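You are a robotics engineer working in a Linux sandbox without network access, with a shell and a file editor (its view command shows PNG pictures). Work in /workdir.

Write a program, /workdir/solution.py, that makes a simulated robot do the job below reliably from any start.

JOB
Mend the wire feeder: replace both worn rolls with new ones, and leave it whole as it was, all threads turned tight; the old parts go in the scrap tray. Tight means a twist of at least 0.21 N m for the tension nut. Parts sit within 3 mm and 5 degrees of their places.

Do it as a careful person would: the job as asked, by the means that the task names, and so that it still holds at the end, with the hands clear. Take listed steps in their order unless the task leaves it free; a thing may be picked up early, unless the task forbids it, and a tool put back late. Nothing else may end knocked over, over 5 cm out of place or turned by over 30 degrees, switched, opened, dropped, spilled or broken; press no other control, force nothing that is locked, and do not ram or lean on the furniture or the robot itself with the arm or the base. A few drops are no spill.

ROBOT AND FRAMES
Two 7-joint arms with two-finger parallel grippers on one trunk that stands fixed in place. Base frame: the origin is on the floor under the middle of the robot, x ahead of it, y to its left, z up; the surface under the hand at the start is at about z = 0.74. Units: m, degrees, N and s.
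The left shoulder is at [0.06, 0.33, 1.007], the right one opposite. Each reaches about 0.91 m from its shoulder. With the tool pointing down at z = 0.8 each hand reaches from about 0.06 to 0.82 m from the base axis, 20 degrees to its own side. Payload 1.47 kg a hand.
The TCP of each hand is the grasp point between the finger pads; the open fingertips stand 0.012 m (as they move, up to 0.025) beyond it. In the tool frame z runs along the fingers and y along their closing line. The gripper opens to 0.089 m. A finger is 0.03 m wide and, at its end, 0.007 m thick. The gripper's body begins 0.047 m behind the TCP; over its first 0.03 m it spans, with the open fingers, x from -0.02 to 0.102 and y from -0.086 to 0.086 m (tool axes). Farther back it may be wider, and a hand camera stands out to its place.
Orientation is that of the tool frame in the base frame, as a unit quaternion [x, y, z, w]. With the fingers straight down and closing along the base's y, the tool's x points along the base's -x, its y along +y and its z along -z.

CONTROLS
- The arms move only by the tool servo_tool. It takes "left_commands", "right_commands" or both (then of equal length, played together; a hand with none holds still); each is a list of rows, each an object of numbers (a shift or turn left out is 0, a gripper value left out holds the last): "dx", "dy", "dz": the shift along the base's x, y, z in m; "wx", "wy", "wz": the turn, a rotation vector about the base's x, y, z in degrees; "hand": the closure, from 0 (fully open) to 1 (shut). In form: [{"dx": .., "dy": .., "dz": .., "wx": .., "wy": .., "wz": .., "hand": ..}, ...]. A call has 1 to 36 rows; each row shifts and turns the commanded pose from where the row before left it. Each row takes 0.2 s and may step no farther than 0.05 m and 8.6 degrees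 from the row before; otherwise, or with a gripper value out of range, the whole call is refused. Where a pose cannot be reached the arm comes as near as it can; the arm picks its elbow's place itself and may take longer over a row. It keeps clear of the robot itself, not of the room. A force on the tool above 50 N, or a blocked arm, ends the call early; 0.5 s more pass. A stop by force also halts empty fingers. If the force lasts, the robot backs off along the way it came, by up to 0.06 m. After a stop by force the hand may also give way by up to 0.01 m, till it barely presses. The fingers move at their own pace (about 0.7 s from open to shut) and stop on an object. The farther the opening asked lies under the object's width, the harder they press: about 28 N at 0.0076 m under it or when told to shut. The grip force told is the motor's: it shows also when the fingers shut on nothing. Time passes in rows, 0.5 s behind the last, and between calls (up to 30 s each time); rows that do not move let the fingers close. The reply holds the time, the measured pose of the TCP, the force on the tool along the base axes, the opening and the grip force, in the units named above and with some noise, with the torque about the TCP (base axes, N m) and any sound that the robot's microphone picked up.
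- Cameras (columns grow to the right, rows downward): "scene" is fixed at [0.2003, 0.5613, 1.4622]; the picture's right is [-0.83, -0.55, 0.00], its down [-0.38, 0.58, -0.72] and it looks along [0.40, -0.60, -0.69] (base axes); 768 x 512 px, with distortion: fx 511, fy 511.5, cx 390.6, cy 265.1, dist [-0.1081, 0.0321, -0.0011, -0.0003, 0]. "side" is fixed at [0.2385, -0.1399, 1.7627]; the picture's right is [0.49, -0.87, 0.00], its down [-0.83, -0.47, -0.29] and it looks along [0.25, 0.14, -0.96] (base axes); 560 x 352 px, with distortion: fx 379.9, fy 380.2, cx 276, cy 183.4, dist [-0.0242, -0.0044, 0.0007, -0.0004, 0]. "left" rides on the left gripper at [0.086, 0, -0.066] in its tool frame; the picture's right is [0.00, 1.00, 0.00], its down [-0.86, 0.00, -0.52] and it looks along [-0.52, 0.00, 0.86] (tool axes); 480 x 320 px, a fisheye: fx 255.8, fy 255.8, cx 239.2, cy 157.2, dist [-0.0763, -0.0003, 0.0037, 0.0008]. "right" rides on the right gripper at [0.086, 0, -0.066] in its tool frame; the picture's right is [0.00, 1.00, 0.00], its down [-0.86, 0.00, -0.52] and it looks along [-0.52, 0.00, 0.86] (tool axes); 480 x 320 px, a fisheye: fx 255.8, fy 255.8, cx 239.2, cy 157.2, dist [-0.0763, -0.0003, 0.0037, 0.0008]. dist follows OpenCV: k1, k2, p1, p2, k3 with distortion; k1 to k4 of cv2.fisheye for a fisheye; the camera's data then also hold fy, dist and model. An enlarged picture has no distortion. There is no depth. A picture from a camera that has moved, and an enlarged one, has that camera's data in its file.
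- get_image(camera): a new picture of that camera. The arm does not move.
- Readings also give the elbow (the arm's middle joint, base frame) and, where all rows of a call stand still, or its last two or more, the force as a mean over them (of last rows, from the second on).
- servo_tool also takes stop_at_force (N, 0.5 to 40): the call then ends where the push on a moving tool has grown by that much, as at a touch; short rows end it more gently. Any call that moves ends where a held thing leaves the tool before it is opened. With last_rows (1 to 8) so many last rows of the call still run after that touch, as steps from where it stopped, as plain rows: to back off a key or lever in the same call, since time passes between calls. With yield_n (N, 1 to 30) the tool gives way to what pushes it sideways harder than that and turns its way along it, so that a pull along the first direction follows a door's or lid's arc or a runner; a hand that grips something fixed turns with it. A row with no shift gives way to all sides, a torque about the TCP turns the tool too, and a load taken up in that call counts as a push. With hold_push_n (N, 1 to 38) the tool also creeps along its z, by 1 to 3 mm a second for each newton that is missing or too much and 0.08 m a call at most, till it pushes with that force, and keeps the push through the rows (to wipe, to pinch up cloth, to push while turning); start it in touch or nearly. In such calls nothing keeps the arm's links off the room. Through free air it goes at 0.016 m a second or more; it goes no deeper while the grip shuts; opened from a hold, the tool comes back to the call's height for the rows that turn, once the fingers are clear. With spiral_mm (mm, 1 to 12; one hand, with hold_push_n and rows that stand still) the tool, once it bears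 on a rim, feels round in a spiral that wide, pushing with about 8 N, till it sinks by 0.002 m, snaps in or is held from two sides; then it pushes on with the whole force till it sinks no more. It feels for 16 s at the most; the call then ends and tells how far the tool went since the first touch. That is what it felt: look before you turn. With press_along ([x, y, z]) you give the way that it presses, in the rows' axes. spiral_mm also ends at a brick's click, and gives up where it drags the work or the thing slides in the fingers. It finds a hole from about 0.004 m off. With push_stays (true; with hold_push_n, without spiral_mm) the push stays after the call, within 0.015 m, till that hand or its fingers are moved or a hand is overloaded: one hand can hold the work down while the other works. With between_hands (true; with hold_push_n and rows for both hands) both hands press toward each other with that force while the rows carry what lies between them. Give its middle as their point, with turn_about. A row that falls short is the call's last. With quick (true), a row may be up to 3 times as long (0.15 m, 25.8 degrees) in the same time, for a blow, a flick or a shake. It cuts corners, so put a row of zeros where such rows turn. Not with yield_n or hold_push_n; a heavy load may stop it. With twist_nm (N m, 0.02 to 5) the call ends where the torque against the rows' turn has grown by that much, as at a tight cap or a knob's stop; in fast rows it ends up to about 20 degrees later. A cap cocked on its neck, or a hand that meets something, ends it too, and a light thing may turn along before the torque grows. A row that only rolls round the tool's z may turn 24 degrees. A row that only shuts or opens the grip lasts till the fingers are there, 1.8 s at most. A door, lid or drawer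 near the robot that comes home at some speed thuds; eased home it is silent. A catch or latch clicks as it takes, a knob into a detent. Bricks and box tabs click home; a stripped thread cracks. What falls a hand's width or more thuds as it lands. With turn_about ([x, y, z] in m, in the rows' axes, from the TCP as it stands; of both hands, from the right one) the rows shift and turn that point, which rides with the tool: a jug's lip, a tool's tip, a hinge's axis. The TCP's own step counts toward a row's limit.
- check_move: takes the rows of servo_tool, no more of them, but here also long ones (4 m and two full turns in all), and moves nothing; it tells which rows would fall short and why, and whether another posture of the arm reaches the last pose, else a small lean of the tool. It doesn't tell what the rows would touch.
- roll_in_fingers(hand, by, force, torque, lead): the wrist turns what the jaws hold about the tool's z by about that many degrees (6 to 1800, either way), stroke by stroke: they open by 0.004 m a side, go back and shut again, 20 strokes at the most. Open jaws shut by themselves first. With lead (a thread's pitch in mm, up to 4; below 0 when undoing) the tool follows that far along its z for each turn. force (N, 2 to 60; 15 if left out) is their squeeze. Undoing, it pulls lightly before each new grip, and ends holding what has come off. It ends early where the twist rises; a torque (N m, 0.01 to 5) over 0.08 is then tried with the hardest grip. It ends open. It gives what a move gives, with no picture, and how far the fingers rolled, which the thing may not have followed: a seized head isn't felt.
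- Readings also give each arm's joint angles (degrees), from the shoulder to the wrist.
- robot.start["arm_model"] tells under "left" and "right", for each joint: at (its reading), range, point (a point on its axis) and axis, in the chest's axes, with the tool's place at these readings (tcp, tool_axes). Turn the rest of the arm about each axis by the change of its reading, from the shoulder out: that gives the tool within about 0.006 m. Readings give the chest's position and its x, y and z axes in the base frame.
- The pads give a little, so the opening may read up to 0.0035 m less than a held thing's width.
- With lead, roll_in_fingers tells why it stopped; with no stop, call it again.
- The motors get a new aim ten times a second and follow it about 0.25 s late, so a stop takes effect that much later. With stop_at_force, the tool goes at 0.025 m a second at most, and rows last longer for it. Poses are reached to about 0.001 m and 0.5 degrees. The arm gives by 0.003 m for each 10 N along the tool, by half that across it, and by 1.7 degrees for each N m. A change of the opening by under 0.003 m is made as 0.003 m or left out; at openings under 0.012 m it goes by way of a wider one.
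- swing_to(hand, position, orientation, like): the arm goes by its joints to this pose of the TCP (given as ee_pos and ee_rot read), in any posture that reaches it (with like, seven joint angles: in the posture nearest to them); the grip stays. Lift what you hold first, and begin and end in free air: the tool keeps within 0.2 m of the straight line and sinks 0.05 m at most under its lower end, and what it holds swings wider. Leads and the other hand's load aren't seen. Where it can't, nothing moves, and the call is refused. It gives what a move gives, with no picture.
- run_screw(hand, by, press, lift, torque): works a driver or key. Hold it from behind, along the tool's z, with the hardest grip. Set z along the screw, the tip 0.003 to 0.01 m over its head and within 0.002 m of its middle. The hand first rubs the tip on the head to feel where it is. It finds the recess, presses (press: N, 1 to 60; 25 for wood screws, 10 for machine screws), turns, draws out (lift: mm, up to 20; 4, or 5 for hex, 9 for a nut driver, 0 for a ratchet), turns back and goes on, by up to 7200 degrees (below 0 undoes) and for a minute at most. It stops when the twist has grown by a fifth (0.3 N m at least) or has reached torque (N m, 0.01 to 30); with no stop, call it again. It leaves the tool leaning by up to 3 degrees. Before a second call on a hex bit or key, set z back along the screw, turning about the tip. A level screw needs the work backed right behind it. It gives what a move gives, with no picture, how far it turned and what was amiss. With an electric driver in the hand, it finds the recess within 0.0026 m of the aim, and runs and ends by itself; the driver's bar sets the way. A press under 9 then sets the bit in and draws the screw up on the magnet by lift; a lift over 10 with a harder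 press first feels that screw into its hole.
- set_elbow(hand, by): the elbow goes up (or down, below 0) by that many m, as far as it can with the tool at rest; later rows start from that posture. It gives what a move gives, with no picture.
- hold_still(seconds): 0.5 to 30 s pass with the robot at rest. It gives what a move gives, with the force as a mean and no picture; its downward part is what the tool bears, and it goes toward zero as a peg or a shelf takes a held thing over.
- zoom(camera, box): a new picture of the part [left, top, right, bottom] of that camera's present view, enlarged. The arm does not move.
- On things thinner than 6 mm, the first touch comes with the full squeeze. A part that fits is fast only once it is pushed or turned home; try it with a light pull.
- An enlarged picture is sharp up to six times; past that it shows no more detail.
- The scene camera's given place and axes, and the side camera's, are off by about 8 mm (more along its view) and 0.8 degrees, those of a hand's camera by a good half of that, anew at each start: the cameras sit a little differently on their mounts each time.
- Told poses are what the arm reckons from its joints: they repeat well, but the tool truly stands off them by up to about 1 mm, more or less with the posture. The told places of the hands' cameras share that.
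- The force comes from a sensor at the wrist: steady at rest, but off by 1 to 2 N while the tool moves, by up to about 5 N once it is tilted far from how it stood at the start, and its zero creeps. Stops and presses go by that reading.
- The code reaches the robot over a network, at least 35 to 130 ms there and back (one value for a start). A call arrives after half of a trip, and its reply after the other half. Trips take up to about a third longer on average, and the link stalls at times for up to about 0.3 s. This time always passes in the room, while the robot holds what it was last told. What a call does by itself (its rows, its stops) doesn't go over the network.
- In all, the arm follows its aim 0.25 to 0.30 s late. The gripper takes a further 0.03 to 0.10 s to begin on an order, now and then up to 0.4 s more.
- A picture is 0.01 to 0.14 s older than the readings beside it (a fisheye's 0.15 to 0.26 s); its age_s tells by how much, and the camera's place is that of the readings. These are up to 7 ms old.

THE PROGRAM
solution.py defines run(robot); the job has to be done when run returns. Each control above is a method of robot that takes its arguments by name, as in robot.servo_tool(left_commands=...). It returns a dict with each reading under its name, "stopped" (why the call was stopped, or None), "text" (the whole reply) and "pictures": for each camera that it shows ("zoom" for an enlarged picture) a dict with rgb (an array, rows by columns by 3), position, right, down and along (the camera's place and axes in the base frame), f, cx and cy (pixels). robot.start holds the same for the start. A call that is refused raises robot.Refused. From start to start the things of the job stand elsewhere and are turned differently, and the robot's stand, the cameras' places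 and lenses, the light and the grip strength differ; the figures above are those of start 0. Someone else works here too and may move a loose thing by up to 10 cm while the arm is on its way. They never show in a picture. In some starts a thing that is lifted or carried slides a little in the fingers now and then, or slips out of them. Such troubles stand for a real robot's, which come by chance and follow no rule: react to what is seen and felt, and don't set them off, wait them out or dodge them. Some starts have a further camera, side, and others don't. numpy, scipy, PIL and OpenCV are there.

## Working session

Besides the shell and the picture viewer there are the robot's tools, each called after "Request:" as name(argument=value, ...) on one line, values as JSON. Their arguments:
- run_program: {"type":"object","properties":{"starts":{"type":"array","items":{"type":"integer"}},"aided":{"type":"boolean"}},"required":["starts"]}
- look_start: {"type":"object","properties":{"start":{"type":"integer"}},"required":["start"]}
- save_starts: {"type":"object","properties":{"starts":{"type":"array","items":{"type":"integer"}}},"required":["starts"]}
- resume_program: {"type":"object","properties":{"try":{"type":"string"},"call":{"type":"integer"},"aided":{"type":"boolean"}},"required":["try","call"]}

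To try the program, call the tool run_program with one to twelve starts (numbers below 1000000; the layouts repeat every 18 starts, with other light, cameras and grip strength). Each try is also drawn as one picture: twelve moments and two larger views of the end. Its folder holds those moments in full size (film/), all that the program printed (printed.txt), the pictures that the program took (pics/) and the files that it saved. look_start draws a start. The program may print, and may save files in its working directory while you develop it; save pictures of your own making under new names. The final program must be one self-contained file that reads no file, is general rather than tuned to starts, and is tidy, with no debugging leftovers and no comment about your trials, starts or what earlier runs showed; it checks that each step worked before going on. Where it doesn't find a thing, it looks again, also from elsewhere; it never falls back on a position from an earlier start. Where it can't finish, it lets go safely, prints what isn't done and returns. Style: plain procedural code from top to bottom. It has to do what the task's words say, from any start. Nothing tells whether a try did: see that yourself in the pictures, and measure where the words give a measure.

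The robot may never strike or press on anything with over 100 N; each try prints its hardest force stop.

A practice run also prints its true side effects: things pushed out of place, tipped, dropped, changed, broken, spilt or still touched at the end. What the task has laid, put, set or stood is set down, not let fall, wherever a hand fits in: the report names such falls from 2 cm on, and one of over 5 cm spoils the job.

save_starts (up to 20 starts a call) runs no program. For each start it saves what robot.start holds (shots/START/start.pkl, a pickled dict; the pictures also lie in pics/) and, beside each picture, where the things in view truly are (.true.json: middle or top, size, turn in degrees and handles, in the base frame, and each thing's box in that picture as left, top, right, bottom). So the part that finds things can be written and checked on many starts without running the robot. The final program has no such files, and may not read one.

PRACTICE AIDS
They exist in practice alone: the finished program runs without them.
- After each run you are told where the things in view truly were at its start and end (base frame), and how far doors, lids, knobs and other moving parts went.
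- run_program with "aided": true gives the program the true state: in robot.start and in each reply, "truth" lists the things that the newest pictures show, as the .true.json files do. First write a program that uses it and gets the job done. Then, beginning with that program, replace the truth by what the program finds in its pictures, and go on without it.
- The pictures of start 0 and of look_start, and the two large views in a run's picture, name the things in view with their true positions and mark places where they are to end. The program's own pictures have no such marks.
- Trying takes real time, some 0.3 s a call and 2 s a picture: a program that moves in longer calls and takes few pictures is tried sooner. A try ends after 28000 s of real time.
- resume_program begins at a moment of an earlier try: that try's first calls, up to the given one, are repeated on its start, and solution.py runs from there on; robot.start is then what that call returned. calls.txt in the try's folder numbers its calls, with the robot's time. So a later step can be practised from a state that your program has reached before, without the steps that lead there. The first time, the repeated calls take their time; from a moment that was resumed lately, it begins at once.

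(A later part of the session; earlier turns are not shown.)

```bash
cd /workdir; wc -l src/*; cat build.sh; cat src/1_head.py src/2_*.py
```

```text
  193 src/1_head.py
  171 src/2_motion.py
  193 src/3_room.py
  202 src/4_vision.py
  274 src/5_find.py
  243 src/6_handle.py
  197 src/7_job.py
 1473 total
#!/bin/bash
# build.sh [dev [run call steps]]: assemble solution.py from src/ (dev adds logging hooks; run call steps = resume harness)
cd /workdir; cat src/[1-7]_*.py > dev/prog.py; cp dev/prog.py solution.py
[ "$1" = dev ] && cat dev/hooks.py >> solution.py
[ -n "$2" ] && python - "$2" "$3" "$4" >> solution.py <<'P'
import sys,pickle,zlib,base64
r,c,n=sys.argv[1:]; st,k=pickle.load(open('runs/%s/s%04d.pkl'%(r,int(c)),'rb'))
st['lens']={h:dict(p,rgb=p['rgb']*0) for h,p in st['lens'].items() if h in('left','right')}
print('_RESUME = (%d, %r, %d)'%(int(c),base64.b64encode(zlib.compress(pickle.dumps((st,k)))),int(n or 99)))
P
python -c "import ast;ast.parse(open('/workdir/solution.py').read())" && wc -l solution.py
"""Mend the wire feeder.

The nuts, the pressure bridge and the caps come off and are laid on the table. The worn rolls go
into the scrap tray and the new ones onto the hex shafts. Then caps, bridge and nuts go back, and
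the nuts are turned tight. Everything is found with the hands' cameras.

Units are m, degrees and N. A thing's pose is [x, y, z, yaw, tilt about its x, tilt about its y] of
the middle of its top; for the bridge, of its plate's top. A hand's attitude is a yaw about the
vertical and a lean about its closing line.
"""
import math
from types import SimpleNamespace

import cv2
import numpy as np
from scipy.optimize import least_squares
from scipy.spatial.distance import cdist
from scipy.spatial.transform import Rotation

SIDE = {"left": 1, "right": -1}
TABLE = 0.74
UP = np.array([0.0, 0.0, 1.0])
S = SimpleNamespace()  # the robot, its last readings and all that is known of the bench


class Mishap(Exception):
    """A step went wrong in a way that allows another try."""


class GiveUp(Exception):
    """The job cannot be finished."""


# ---------------------------------------------------------------- the parts

# An edge is (points, tangents, side). Side 1 shows only where it faces the camera,
# -1 only where it faces away, 0 always.
def circle(radius, depth=0.0, side=0, centre=(0, 0), count=48):
    angles = np.arange(count) * 2 * np.pi / count
    outward = np.stack([np.cos(angles), np.sin(angles), 0 * angles], -1)
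    return outward * radius + [*centre, -depth], np.cross(UP, outward), np.full(count, side)


def line(start, end, count):
    way = np.subtract(end, start)
    points = start + np.linspace(0.14, 0.86, count)[:, None] * way
    return points, np.tile(way / np.linalg.norm(way), (count, 1)), np.zeros(count)


def polygon(corners, count):
    return outline(*[line([*start, 0], [*end, 0], count) for start, end in zip(corners, np.roll(corners, -1, 0))])


def rectangle(x, y):
    return polygon(np.array([(-x, -y), (x, -y), (x, y), (-x, y)]), 20)


def outline(*edges):
    return tuple(np.concatenate(column) for column in zip(*edges))


def is_red(red, green, blue):
    return red > 1.65 * green


def is_rusty(red, green, blue):
    return red > 1.52 * green


def is_yellow(red, green, blue):
    return green > 2 * blue


def is_white(red, green, blue):
    return (red < 1.6 * blue) & (green > 80)


def is_steel(red, green, blue):
    return (red < 1.6 * blue) & (green > 30)


HEX_BORE = polygon(circle(0.0103, count=6)[0][:, :2], 6)
POST, SHAFT = np.array([-0.024, 0.092]), np.array([-0.016, 0.04])  # left ones, from the plate's middle

# width: between the jaws; half: half the footprint; grip: the TCP over the top when gripped;
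# seat: the top's height on the feeder; lead: the way from there till it is free;
# period: the turn after which it is the same again (0 if round); rim: the depth of its widest edge;
# edges: what shows of it when upright; match: the share of those that a picture has to show;
# lies: the tilts at which it can rest; profile and rings: radius and depth of its corners and other
# circles; waist: the depth at which it is gripped when it has tumbled.
ROLL = dict(width=0.04, half=(0.02, 0.02), tall=0.014, grip=0.0135, seat=0.808, lead=0.014, period=60,
            rim=0.0, lies=(0, 90), profile=[(0.02, 0), (0.02, 0.007), (0.02, 0.014)], waist=0.007)
KINDS = {
    "nut": SimpleNamespace(
        width=0.028, half=(0.014, 0.014), tall=0.018, grip=0.0105, seat=0.853, lead=0.018, period=0,
        rim=0.0, colour=is_red, match=0.42,
        edges=outline(circle(0.0136), circle(0.0136, 0.0111, 1), circle(0.00435, count=24)),
        lies=(0, 47, 90, 180), profile=[(0.0138, 0), (0.0138, 0.0111), (0.008, 0.0111), (0.008, 0.018)],
        rings=[(0.00435, 0), (0.00435, 0.018)], waist=0.0055),
    "cap": SimpleNamespace(
        width=0.018, half=(0.013, 0.013), tall=0.017, grip=0.0125, seat=0.825, lead=0.009, period=0,
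        rim=0.0145, colour=is_yellow, match=0.45,
        edges=outline(circle(0.007, 0, 1, count=32), circle(0.009, 0.002, -1),
                      circle(0.013, 0.0145, 1), circle(0.013, 0.017, 1)),
        lies=(0, 108, 180), profile=[(0.007, 0), (0.009, 0.002), (0.009, 0.0145), (0.013, 0.0145), (0.013, 0.017)],
        rings=[(0.0043, 0.017)], waist=0.0157),
    "worn roll": SimpleNamespace(
        **ROLL, colour=is_rusty, match=0.55, rings=[],
        edges=outline(circle(0.02), circle(0.02, 0.014, 1), HEX_BORE)),
    "new roll": SimpleNamespace(
        **ROLL, colour=is_steel, match=0.7, rings=[(0.017, 0), (0.014, 0), (0.017, 0.014), (0.014, 0.014)],
        edges=outline(circle(0.02), circle(0.017), circle(0.014), HEX_BORE)),
    "bridge": SimpleNamespace(
        width=0.044, half=(0.036, 0.104), tall=0.049, grip=0.0305, seat=0.835, lead=0.067, period=360,
        rim=0.0, colour=is_white, match=0.5,
        edges=outline(rectangle(0.036, 0.104),
                      *[circle(radius, centre=hole * [1, side], count=16)
                        for radius, hole in ((0.00675, SHAFT), (0.0044, POST)) for side in (1, -1)])),
    "tray": SimpleNamespace(
        half=(0.055, 0.075), tall=0.035, period=180, rim=0.0, colour=is_red, match=0.55,
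        edges=rectangle(0.055, 0.075)),
}
BRIDGE, TRAY = "pressure bridge", "scrap tray"
TRAY_FLOOR, DECK = TABLE + 0.004, TABLE + 0.05
PITCH = 0.00125  # of the nuts' thread
THREAD = 0.0075  # a nut rises so far from tight till it is free
TIGHT = 0.32  # N m; over the 0.21 asked by more than the sensor's noise
ENOUGH = 0.26  # N m, as a mean of many readings, where the pads slip before that

# Blocks that stand for the feeder's fixed parts: x, y, half length in x, in y, height of the top.
FEEDER_BLOCKS = [
    (-0.002, 0, 0.064, 0.126, 0.757), (-0.003, 0, 0.053, 0.11, DECK),  # base and deck
    (-0.016, 0, 0.029, 0.069, 0.794),  # gears
    (0.004, 0.093, 0.003, 0.03, 0.805), (0.004, -0.093, 0.003, 0.03, 0.805),  # outer wire guides
    (0.004, 0, 0.003, 0.016, 0.805),  # middle wire guide
    (-0.024, 0.092, 0.004, 0.004, 0.853), (-0.024, -0.092, 0.004, 0.004, 0.853),  # posts
    (-0.016, 0.04, 0.004, 0.004, 0.817), (-0.016, -0.04, 0.004, 0.004, 0.817),  # shafts
    (0.082, 0.04, 0.033, 0.022, 0.79),  # motor
    (-0.43, 0, 0.1, 0.8, 0.0),  # the floor beyond the table's front edge
]


def kind_of(name):
    return KINDS[name.split(" ", 1)[1]]


def is_large(name):
    return name in (BRIDGE, TRAY)


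def has_tumbled(name, pose):
    return not is_large(name) and pose[5] > 4


def top_height(name, tilt=0):
    """How high the middle of a thing's top is over what it rests on, when it lies so tilted."""
    if not tilt:
        return kind_of(name).tall
    return max(turned(kind_of(name).profile, tilt)[:, 1])


def first(pair):
    return pair[0]


def wrap(angle, period=360):
    return (angle + period / 2) % period - period / 2


def distance(a, b):
    """How far two points are apart, seen from above."""
    return math.hypot(a[0] - b[0], a[1] - b[1])


def turned(xy, yaw):
    cos, sin = np.cos(np.radians(yaw)), np.sin(np.radians(yaw))
    x, y = np.moveaxis(np.asarray(xy, float), -1, 0)
    return np.stack([cos * x - sin * y, sin * x + cos * y], -1)


def beside(pose, offset):
    """The base-frame x and y of a point given in a thing's own frame."""
    return pose[:2] + turned(offset, pose[3])


def level_pose(xy, z, yaw=0.0):
    return np.array([xy[0], xy[1], z, yaw, 0.0, 0.0])


def rotation_of(pose):
    return Rotation.from_rotvec(pose[3] * UP, degrees=True) * Rotation.from_rotvec([*pose[4:], 0], degrees=True)


# ---------------------------------------------------------------- the arms

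def tcp(hand):
    return np.array(S.now[hand + "_ee_pos"], float) - S.bias[hand]


def tool_turn(hand):
    return Rotation.from_quat(S.now[hand + "_ee_rot"])


def gap(hand):
    return S.now[hand + "_finger_gap"]


def force(hand):
    return np.array(S.now[hand + "_wrist_force"], float)


def attitude(yaw, lean=0.0):
    return Rotation.from_euler("ZY", [yaw, 180 - lean], degrees=True)


def measured_yaw(hand):
    closing = tool_turn(hand).apply([0, 1, 0])
    return math.degrees(math.atan2(-closing[0], closing[1]))


def middle_yaw(hand, point):
    """The hand's yaw at this point with the last joint in the middle of its range."""
    x, y = point[:2] - S.shoulder[hand][:2]
    return math.degrees(math.atan2(y, x)) + 180 * SIDE[hand]


def stretch(hand, point, yaw, lean=0.0):
    """The distance from the shoulder to the wrist, as a share of the most that the arm allows."""
    along = attitude(yaw, lean).apply(UP)
    arm = point - 0.247 * along - S.shoulder[hand]
    outward = arm * [1, 1, 0] - (arm[:2] @ along[:2]) * along
    return np.linalg.norm(arm - 0.076 * outward / np.linalg.norm(outward)) / 0.64


def within_reach(hand, point, yaw, lean=0.0):
    point = np.array(point, float)
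    inward = (S.shoulder[hand] - point) * [1, 1, 0]
    for _ in range(200):
        if stretch(hand, point, yaw, lean) <= 1:
            break
        point += 0.004 * inward
    return point


def nearer_hand(point):
    return min(SIDE, key=lambda hand: distance(S.shoulder[hand], point))


def call(control, **arguments):
    """Use one of the robot's controls, and notice if what is held has left the fingers."""
    reply = getattr(S.robot, control)(**arguments)
    S.now = {**S.now, **reply}
    S.snapped = S.snapped or "snap" in reply["text"]
    S.steady = control in ("hold_still", "get_image", "zoom")
    if reply.get("stopped"):
        aim = S.aim[S.hand]
        aim.point = tcp(S.hand)
        aim.yaw += wrap(measured_yaw(S.hand) - aim.yaw)
        aim.lean = math.degrees(math.asin(tool_turn(S.hand).apply([-1, 0, 0])[2]))
    if S.held:
        name = S.held.name
        if "left the tool" in (reply.get("stopped") or "") or gap(S.hand) < 0.6 * S.held.width:
            S.things[name], S.fallen[name], S.held = held_pose(), True, None
            raise Mishap(f"the {name} slipped out of the fingers")
    return reply


def send(rows, **options):
    for done in range(0, len(rows), 36):
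        reply = call("servo_tool", **{S.hand + "_commands": rows[done:done + 36]}, **options)
        if reply["stopped"]:
            break
    return reply


def move(point, yaw=None, lean=None, step=0.04, stop_at=None):
    """Take the working hand straight to a pose. Tells whether it got there without a touch."""
    aim = S.aim[S.hand]
    yaw = aim.yaw if yaw is None else yaw
    lean = aim.lean if lean is None else lean
    way = np.asarray(point, float) - aim.point
    count = max(1, math.ceil(np.linalg.norm(way) / step),
                math.ceil(math.hypot(yaw - aim.yaw, lean - aim.lean) / 8))
    turns = [attitude(*angles) for angles in np.linspace([aim.yaw, aim.lean], [yaw, lean], count + 1)]
    steps = [np.r_[way / count, (b * a.inv()).as_rotvec(degrees=True)] for a, b in zip(turns, turns[1:])]
    rows = [dict(zip(("dx", "dy", "dz", "wx", "wy", "wz"), values.tolist())) for values in steps]
    aim.point, aim.yaw, aim.lean = aim.point + way, yaw, lean
    stopped = send(rows, **({"stop_at_force": stop_at} if stop_at else {}))["stopped"]
    if stopped and not stop_at:
        raise Mishap(f"the arm was stopped ({stopped})")
    return not stopped


def rise(by, **options):
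    return move(S.aim[S.hand].point + by * UP, **options)


def go_exactly(point, yaw=None, lean=None):
    """Move, then work off what the joints' friction leaves of the way."""
    move(point, yaw, lean, step=0.01)
    for _ in range(5):
        if distance(point, tcp(S.hand)) < 0.0003:
            break
        move(S.aim[S.hand].point + 0.6 * (point - tcp(S.hand)) * [1, 1, 0])


def jaws(opening):
    S.aim[S.hand].opening = opening
    send([{"hand": 1 - opening / 0.089}])


def square_up():
    """Bring the elbow back over the line from shoulder to hand; the tool stays where it is."""
    aim, side, joints = S.aim[S.hand], SIDE[S.hand], S.now[S.hand + "_joint angles"]
    middle = middle_yaw(S.hand, aim.point)
    like = [180 - middle * side, joints[1], 0, joints[3], 0, joints[5], (aim.yaw - middle) * side]
    try:
        call("swing_to", hand=S.hand, position=(aim.point + S.bias[S.hand]).tolist(),
             orientation=attitude(aim.yaw, aim.lean).as_quat().tolist(), like=[float(q) for q in like])
    except S.robot.Refused:
        pass


def way_to(point, yaw, lean, legs):
    """Points, yaws and leans along the way from the hand's pose to this one, kept within its reach."""
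    aim = S.aim[S.hand]
    poses = np.linspace([*aim.point, aim.yaw, aim.lean], [*point, yaw, lean], legs + 1)
    return [(within_reach(S.hand, pose[:3], *pose[3:]), *pose[3:]) for pose in poses]


def travel(point, yaw, lean=0.0, opening=None):
    """Go up, across and down to a pose, clear of all that is known to stand on the bench."""
    aim = S.aim[S.hand]
    point = within_reach(S.hand, point, yaw, lean)
    middle = middle_yaw(S.hand, point)
    yaw = middle + float(np.clip(wrap(yaw - middle), -163, 163))
    over = height_to_pass(point, yaw, lean, max(gap(S.hand), opening or 0))
    if aim.point[2] < over:
        move(within_reach(S.hand, [*aim.point[:2], over], aim.yaw, aim.lean))
    if opening not in (None, aim.opening):
        jaws(opening)
    legs = 1 + int(abs(yaw - aim.yaw) // 70)  # the elbow wanders off in a long turn of the wrist
    for leg in way_to([*point[:2], max(over, point[2])], yaw, lean, legs)[1:]:
        move(*leg)
        square_up()
    if over > point[2] and not move(point, step=0.02, stop_at=8):
        raise Mishap("something is in the hand's way")
    if np.linalg.norm(tcp(S.hand) - point) > 0.01:
        raise Mishap("the arm fell short")


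def park():
    if S.hand:
        travel([0.3, 0.5 * SIDE[S.hand], 1.03], 110 * SIDE[S.hand])
        S.hand = None


def use(hand):
    """Make this the working hand; the other one waits at its side."""
    if S.hand != hand:
        park()
        S.hand = hand
```

```bash
cd /workdir; cat src/3_*.py
```

```text
# ---------------------------------------------------------------- room to move

def blocks_of(name):
    """A loose thing as blocks: x, y, yaw, half length in x, in y, rounding, height of the top."""
    pose, (x, y) = S.things[name], kind_of(name).half
    if name == BRIDGE:
        return [(*pose[:2], pose[3], x, y, 0, pose[2]), (*pose[:2], pose[3], 0.009, 0.022, 0, pose[2] + 0.022)]
    if name == TRAY:
        walls = [((x, 0), (0, y)), ((-x, 0), (0, y)), ((0, y), (x, 0)), ((0, -y), (x, 0))]
        return [(*beside(pose, 0.97 * np.array(middle)), pose[3], *half, 0.003, pose[2]) for middle, half in walls]
    return [(*pose[:2], 0, 0, 0, x, pose[2])]


def all_blocks(but=None):
    loose = [block for name in S.things if name != but for block in blocks_of(name)]
    return np.array(S.fixed_blocks + loose).reshape(-1, 7)


def gaps_to(blocks, points):
    """For each point and each block, the distance between them seen from above."""
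    local = turned(np.asarray(points)[..., None, :2] - blocks[:, :2], -blocks[:, 2])
    return np.linalg.norm(np.maximum(np.abs(local) - blocks[:, 3:5], 0), axis=-1) - blocks[:, 5]


def hand_points(opening):
    """Points on the underside of the fingers, the body, the camera and the wrist, in tool axes."""
    profile = [(0, 0.025), (0.007, 0.025), (0.012, 0.007), (0.02, -0.015), (0.03, -0.03)]
    fingers = [(x, side * (opening / 2 + out), z) for out, z in profile for x in (-0.015, 0, 0.015) for side in (1, -1)]
    body = [(x, y, -0.041) for x in (-0.02, 0.02) for y in np.linspace(-0.08, 0.08, 11)]
    camera = [(x, y, -0.041) for x in np.linspace(0.036, 0.102, 5) for y in (-0.026, -0.009, 0.009, 0.026)]
    wrist = [circle(radius, depth, count=8)[0] for radius, depth in ((0.06, 0.08), (0.08, 0.16), (0.09, 0.25))]
    return np.vstack([fingers, body, camera, *wrist])


def footprint(name):
    x, y = kind_of(name).half
    return np.array([(a, b) for a in np.linspace(-x, x, 3) for b in np.linspace(-y, y, 1 + math.ceil(y / 0.014))])


def height_to_pass(point, yaw, lean, opening):
    """The height of the TCP at which the hand and its load clear everything on the way to a pose."""
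    hand, swept = hand_points(opening), []
    for (x, y, _), yaw_there, lean_there in way_to(point, yaw, lean, 30):
        turn = attitude(yaw_there, lean_there)
        swept.append(turn.apply(hand) + [x, y, 0])
        if S.held:
            base = turned(footprint(S.held.name), yaw_there - S.held.turn)
            underside = np.c_[base, np.full(len(base), -kind_of(S.held.name).tall)]
            swept.append(underside + turn.apply(S.held.offset) + [x, y, 0])
    swept, blocks = np.vstack(swept), all_blocks()
    ground = np.where(gaps_to(blocks, swept) < 0.025, blocks[:, 6], TABLE).max(1, initial=TABLE)
    return (ground - swept[:, 2]).max() + 0.025


def grip_width(name, pose):
    return 2 * kind_of(name).half[0] if has_tumbled(name, pose) else kind_of(name).width


def waist_of(name, pose):
    return pose[:3] - kind_of(name).waist * rotation_of(pose).apply(UP)


def ground_round(name, pose):
    """How high the fingertips have to stay round a part that may lie on the feeder."""
    blocks = np.array(S.fixed_blocks)
    under = (gaps_to(blocks, pose) < kind_of(name).half[0] + 0.012) & (blocks[:, 6] < 0.8) & (pose[2] > DECK)
    return blocks[under, 6].max(initial=TABLE - 0.001) + 0.0025


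def grip_point(name, pose, yaw, lean, shift=0.0):
    """Where the TCP has to be for the pads to lie on a part, with their middle so far beside it."""
    across, _, along = attitude(yaw, lean).as_matrix().T
    ground, shift = ground_round(name, pose), shift * across * [1, 1, 0]
    lowest = ground - 0.025 * along[2] + 0.015 * abs(across[2])
    if not has_tumbled(name, pose):
        point = pose[:3] + (kind_of(name).grip - 0.018 + 0.012 * abs(across[2])) * UP - 0.018 * along
        return np.maximum(point + shift, [-1, -1, lowest])
    point = np.maximum(waist_of(name, pose), [-1, -1, ground + 0.0065]) - 0.02 * along + shift
    return point + across * (lowest - point[2]) / across[2] if lowest > point[2] else point  # by the pads' corner


def hand_cost(hand, name, point, yaw, lean, opening, lift=0.045):
    """How awkward it is for a hand to come down to this pose at a part; infinite where it can't be done."""
    turn, outward = attitude(yaw, lean), (point - S.shoulder[hand])[:2]
    reach, roll = stretch(hand, point + lift * UP, yaw, lean), abs(wrap(yaw - middle_yaw(hand, point)))
    if reach > 1 or roll > 162 or np.linalg.norm(outward) < 0.22 or point[1] * SIDE[hand] < -0.26:
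        return math.inf
    points, blocks = turn.apply(hand_points(opening)) + point, all_blocks(name)
    room = np.where(points[:, 2:] < blocks[:, 6] + 0.002, gaps_to(blocks, points), 1).min()
    if room < 0.002 or points[:, 2].min() < TABLE:
        return math.inf
    met = any(distance(point, where) < 0.01 and abs(wrap(yaw - failed, 180)) < 25 for where, failed in S.bumps)
    folded = (reach < 0.65) * max(0, turn.apply(UP)[:2] @ outward / np.linalg.norm(outward) - 0.4)
    return (3 * max(0, 1 - room / 0.02) ** 2 + (max(0, reach - 0.92) / 0.08) ** 2 + 0.5 * reach
            + (max(0, roll - 140) / 30) ** 2 + (lean / 15) ** 2 + 30 * folded + 5 * met)


def slant(pose, yaw):
    """The sine of the angle by which a tilted part's sides are out of line with the pads."""
    return abs(math.sin(math.radians(pose[5])) * math.sin(math.radians(yaw - pose[3])))


def grip_cost(hand, name, pose, yaw, lean, shift=0.0):
    """How awkward it is to grip or release a part so."""
    kind, point = kind_of(name), grip_point(name, pose, yaw, lean, shift)
    lift = 0.045 + kind.lead * (pose[2] > kind.seat - 0.005)
    from_behind = name == BRIDGE and abs(wrap(yaw - pose[3])) > 90  # the fingers would hide its holes
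    return (hand_cost(hand, name, point, yaw, lean, grip_width(name, pose) + 0.012, lift)
            + 3 * from_behind + 6 * slant(pose, yaw))


def grip_turns(name):
    """The yaws of the hand against the part that give a good grip."""
    return range(0, 360, 180 if name == BRIDGE else 15)


def choose_grip(name, goals, shift=0.0):
    """The best hand, lean and turn to take a part with, so that it can be set at one of the goals."""
    period, pose = kind_of(name).period or 15, S.things[name]
    best, choice = math.inf, None
    for lean in (0, 10, -10, 20, -20, 30, -30):
        for hand in SIDE:
            taking = {turn: grip_cost(hand, name, pose, pose[3] + turn, lean, shift) for turn in grip_turns(name)}
            if min(taking.values()) >= best:
                continue
            setting = {turn: min((grip_cost(hand, name, goal, goal[3] + turn, lean) for goal in goals), default=0)
                       for turn in grip_turns(name)}
            for turn, cost in taking.items():
                cost += min(setting[other] for other in setting if (other - turn) % period == 0)
                cost += 0.2 * (hand != S.hand)
                if cost < best:
                    best, choice = cost, (hand, lean, turn, shift)
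    return choice


def choose_righting(name):
    """The best hand, lean and turn to take a tumbled part with, and the lean that then sets it upright."""
    pose, best, choice = S.things[name], math.inf, None
    for turn in grip_turns(name):
        for lean in (-45, -30, -15, 0, 15, 30):
            way = math.cos(math.radians(turn)) if pose[5] < 165 else -1 if lean >= 0 else 1
            after = lean + way * min(pose[5], 75)
            for hand in SIDE if -45 <= after <= 30 and slant(pose, pose[3] + turn) < 0.35 else ():
                cost = grip_cost(hand, name, pose, pose[3] + turn, lean)
                if cost < best:
                    best, choice = cost, (hand, lean, turn, after)
    return choice


def choose_release(goals):
    """The best of these goals for the held part, and the hand's yaw there; earlier goals count as better."""
    name, lean, choices = S.held.name, S.held.lean, []
    turns = S.held.turn + np.arange(0, 360, S.held.period)
    for rank, goal in enumerate(goals):
        cost, yaw = min((grip_cost(S.hand, name, goal, yaw, lean), yaw) for yaw in goal[3] + turns)
        if cost < math.inf:
            choices.append((cost + 0.03 * len(choices), rank, yaw))
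        if len(choices) == 40:
            break
    if not choices:
        raise Mishap(f"the {name} can't be brought to its place in this grip")
    _, rank, yaw = min(choices)
    return goals[rank], yaw


def free_spots(name, near):
    """Places on the table for a part, within the working hand's reach, the best first."""
    offsets = [(x, y) for x in np.arange(-0.26, 0.061, 0.02) for y in np.arange(-0.52, 0.521, 0.02)]
    spots = np.array([xy for xy in beside(S.feeder, offsets)
                      if 0.3 < distance(xy, S.shoulder[S.hand]) < 0.64 and xy[1] * SIDE[S.hand] > -0.16])
    rated = []
    for yaw in (0, 25 * SIDE[S.hand]) if name == BRIDGE else (0,):
        covered = spots[:, None] + turned(footprint(name), S.feeder[3] + yaw)
        room = gaps_to(all_blocks(name), covered).min((1, 2))
        cost = np.linalg.norm(spots - near[:2], axis=1) + 20 * np.maximum(0, 0.045 - room)
        for other, pose in S.things.items():
            if other == TRAY:
                cost += 10 * (np.linalg.norm(spots - pose[:2], axis=1) < 0.09)
            elif BRIDGE in (name, other) and pose[2] < DECK + 0.005:  # a part could get lost under the bridge
                cost += 5 * np.maximum(0, 0.12 - gaps_to(np.array(blocks_of(other)), covered).min((1, 2)))
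        rated += [(cost[i], *spots[i], S.feeder[3] + yaw) for i in np.flatnonzero(room > 0.01)]
    return [level_pose((x, y), TABLE + kind_of(name).tall, yaw) for _, x, y, yaw in sorted(rated)]


def tray_spots(name):
    """Places on the tray's floor where nothing lies yet, toward its ends so that both rolls find room."""
    tray = S.things[TRAY]
    spots = [beside(tray, (x, y)) for x in (0, -0.018, 0.018) for y in (0.03, -0.03, 0.046, -0.046)]
    others = [pose for other, pose in S.things.items() if other not in (name, TRAY)]
    return [level_pose(xy, TRAY_FLOOR + kind_of(name).tall, tray[3]) for xy in spots
            if all(distance(xy, pose) > 0.045 for pose in others)]
```

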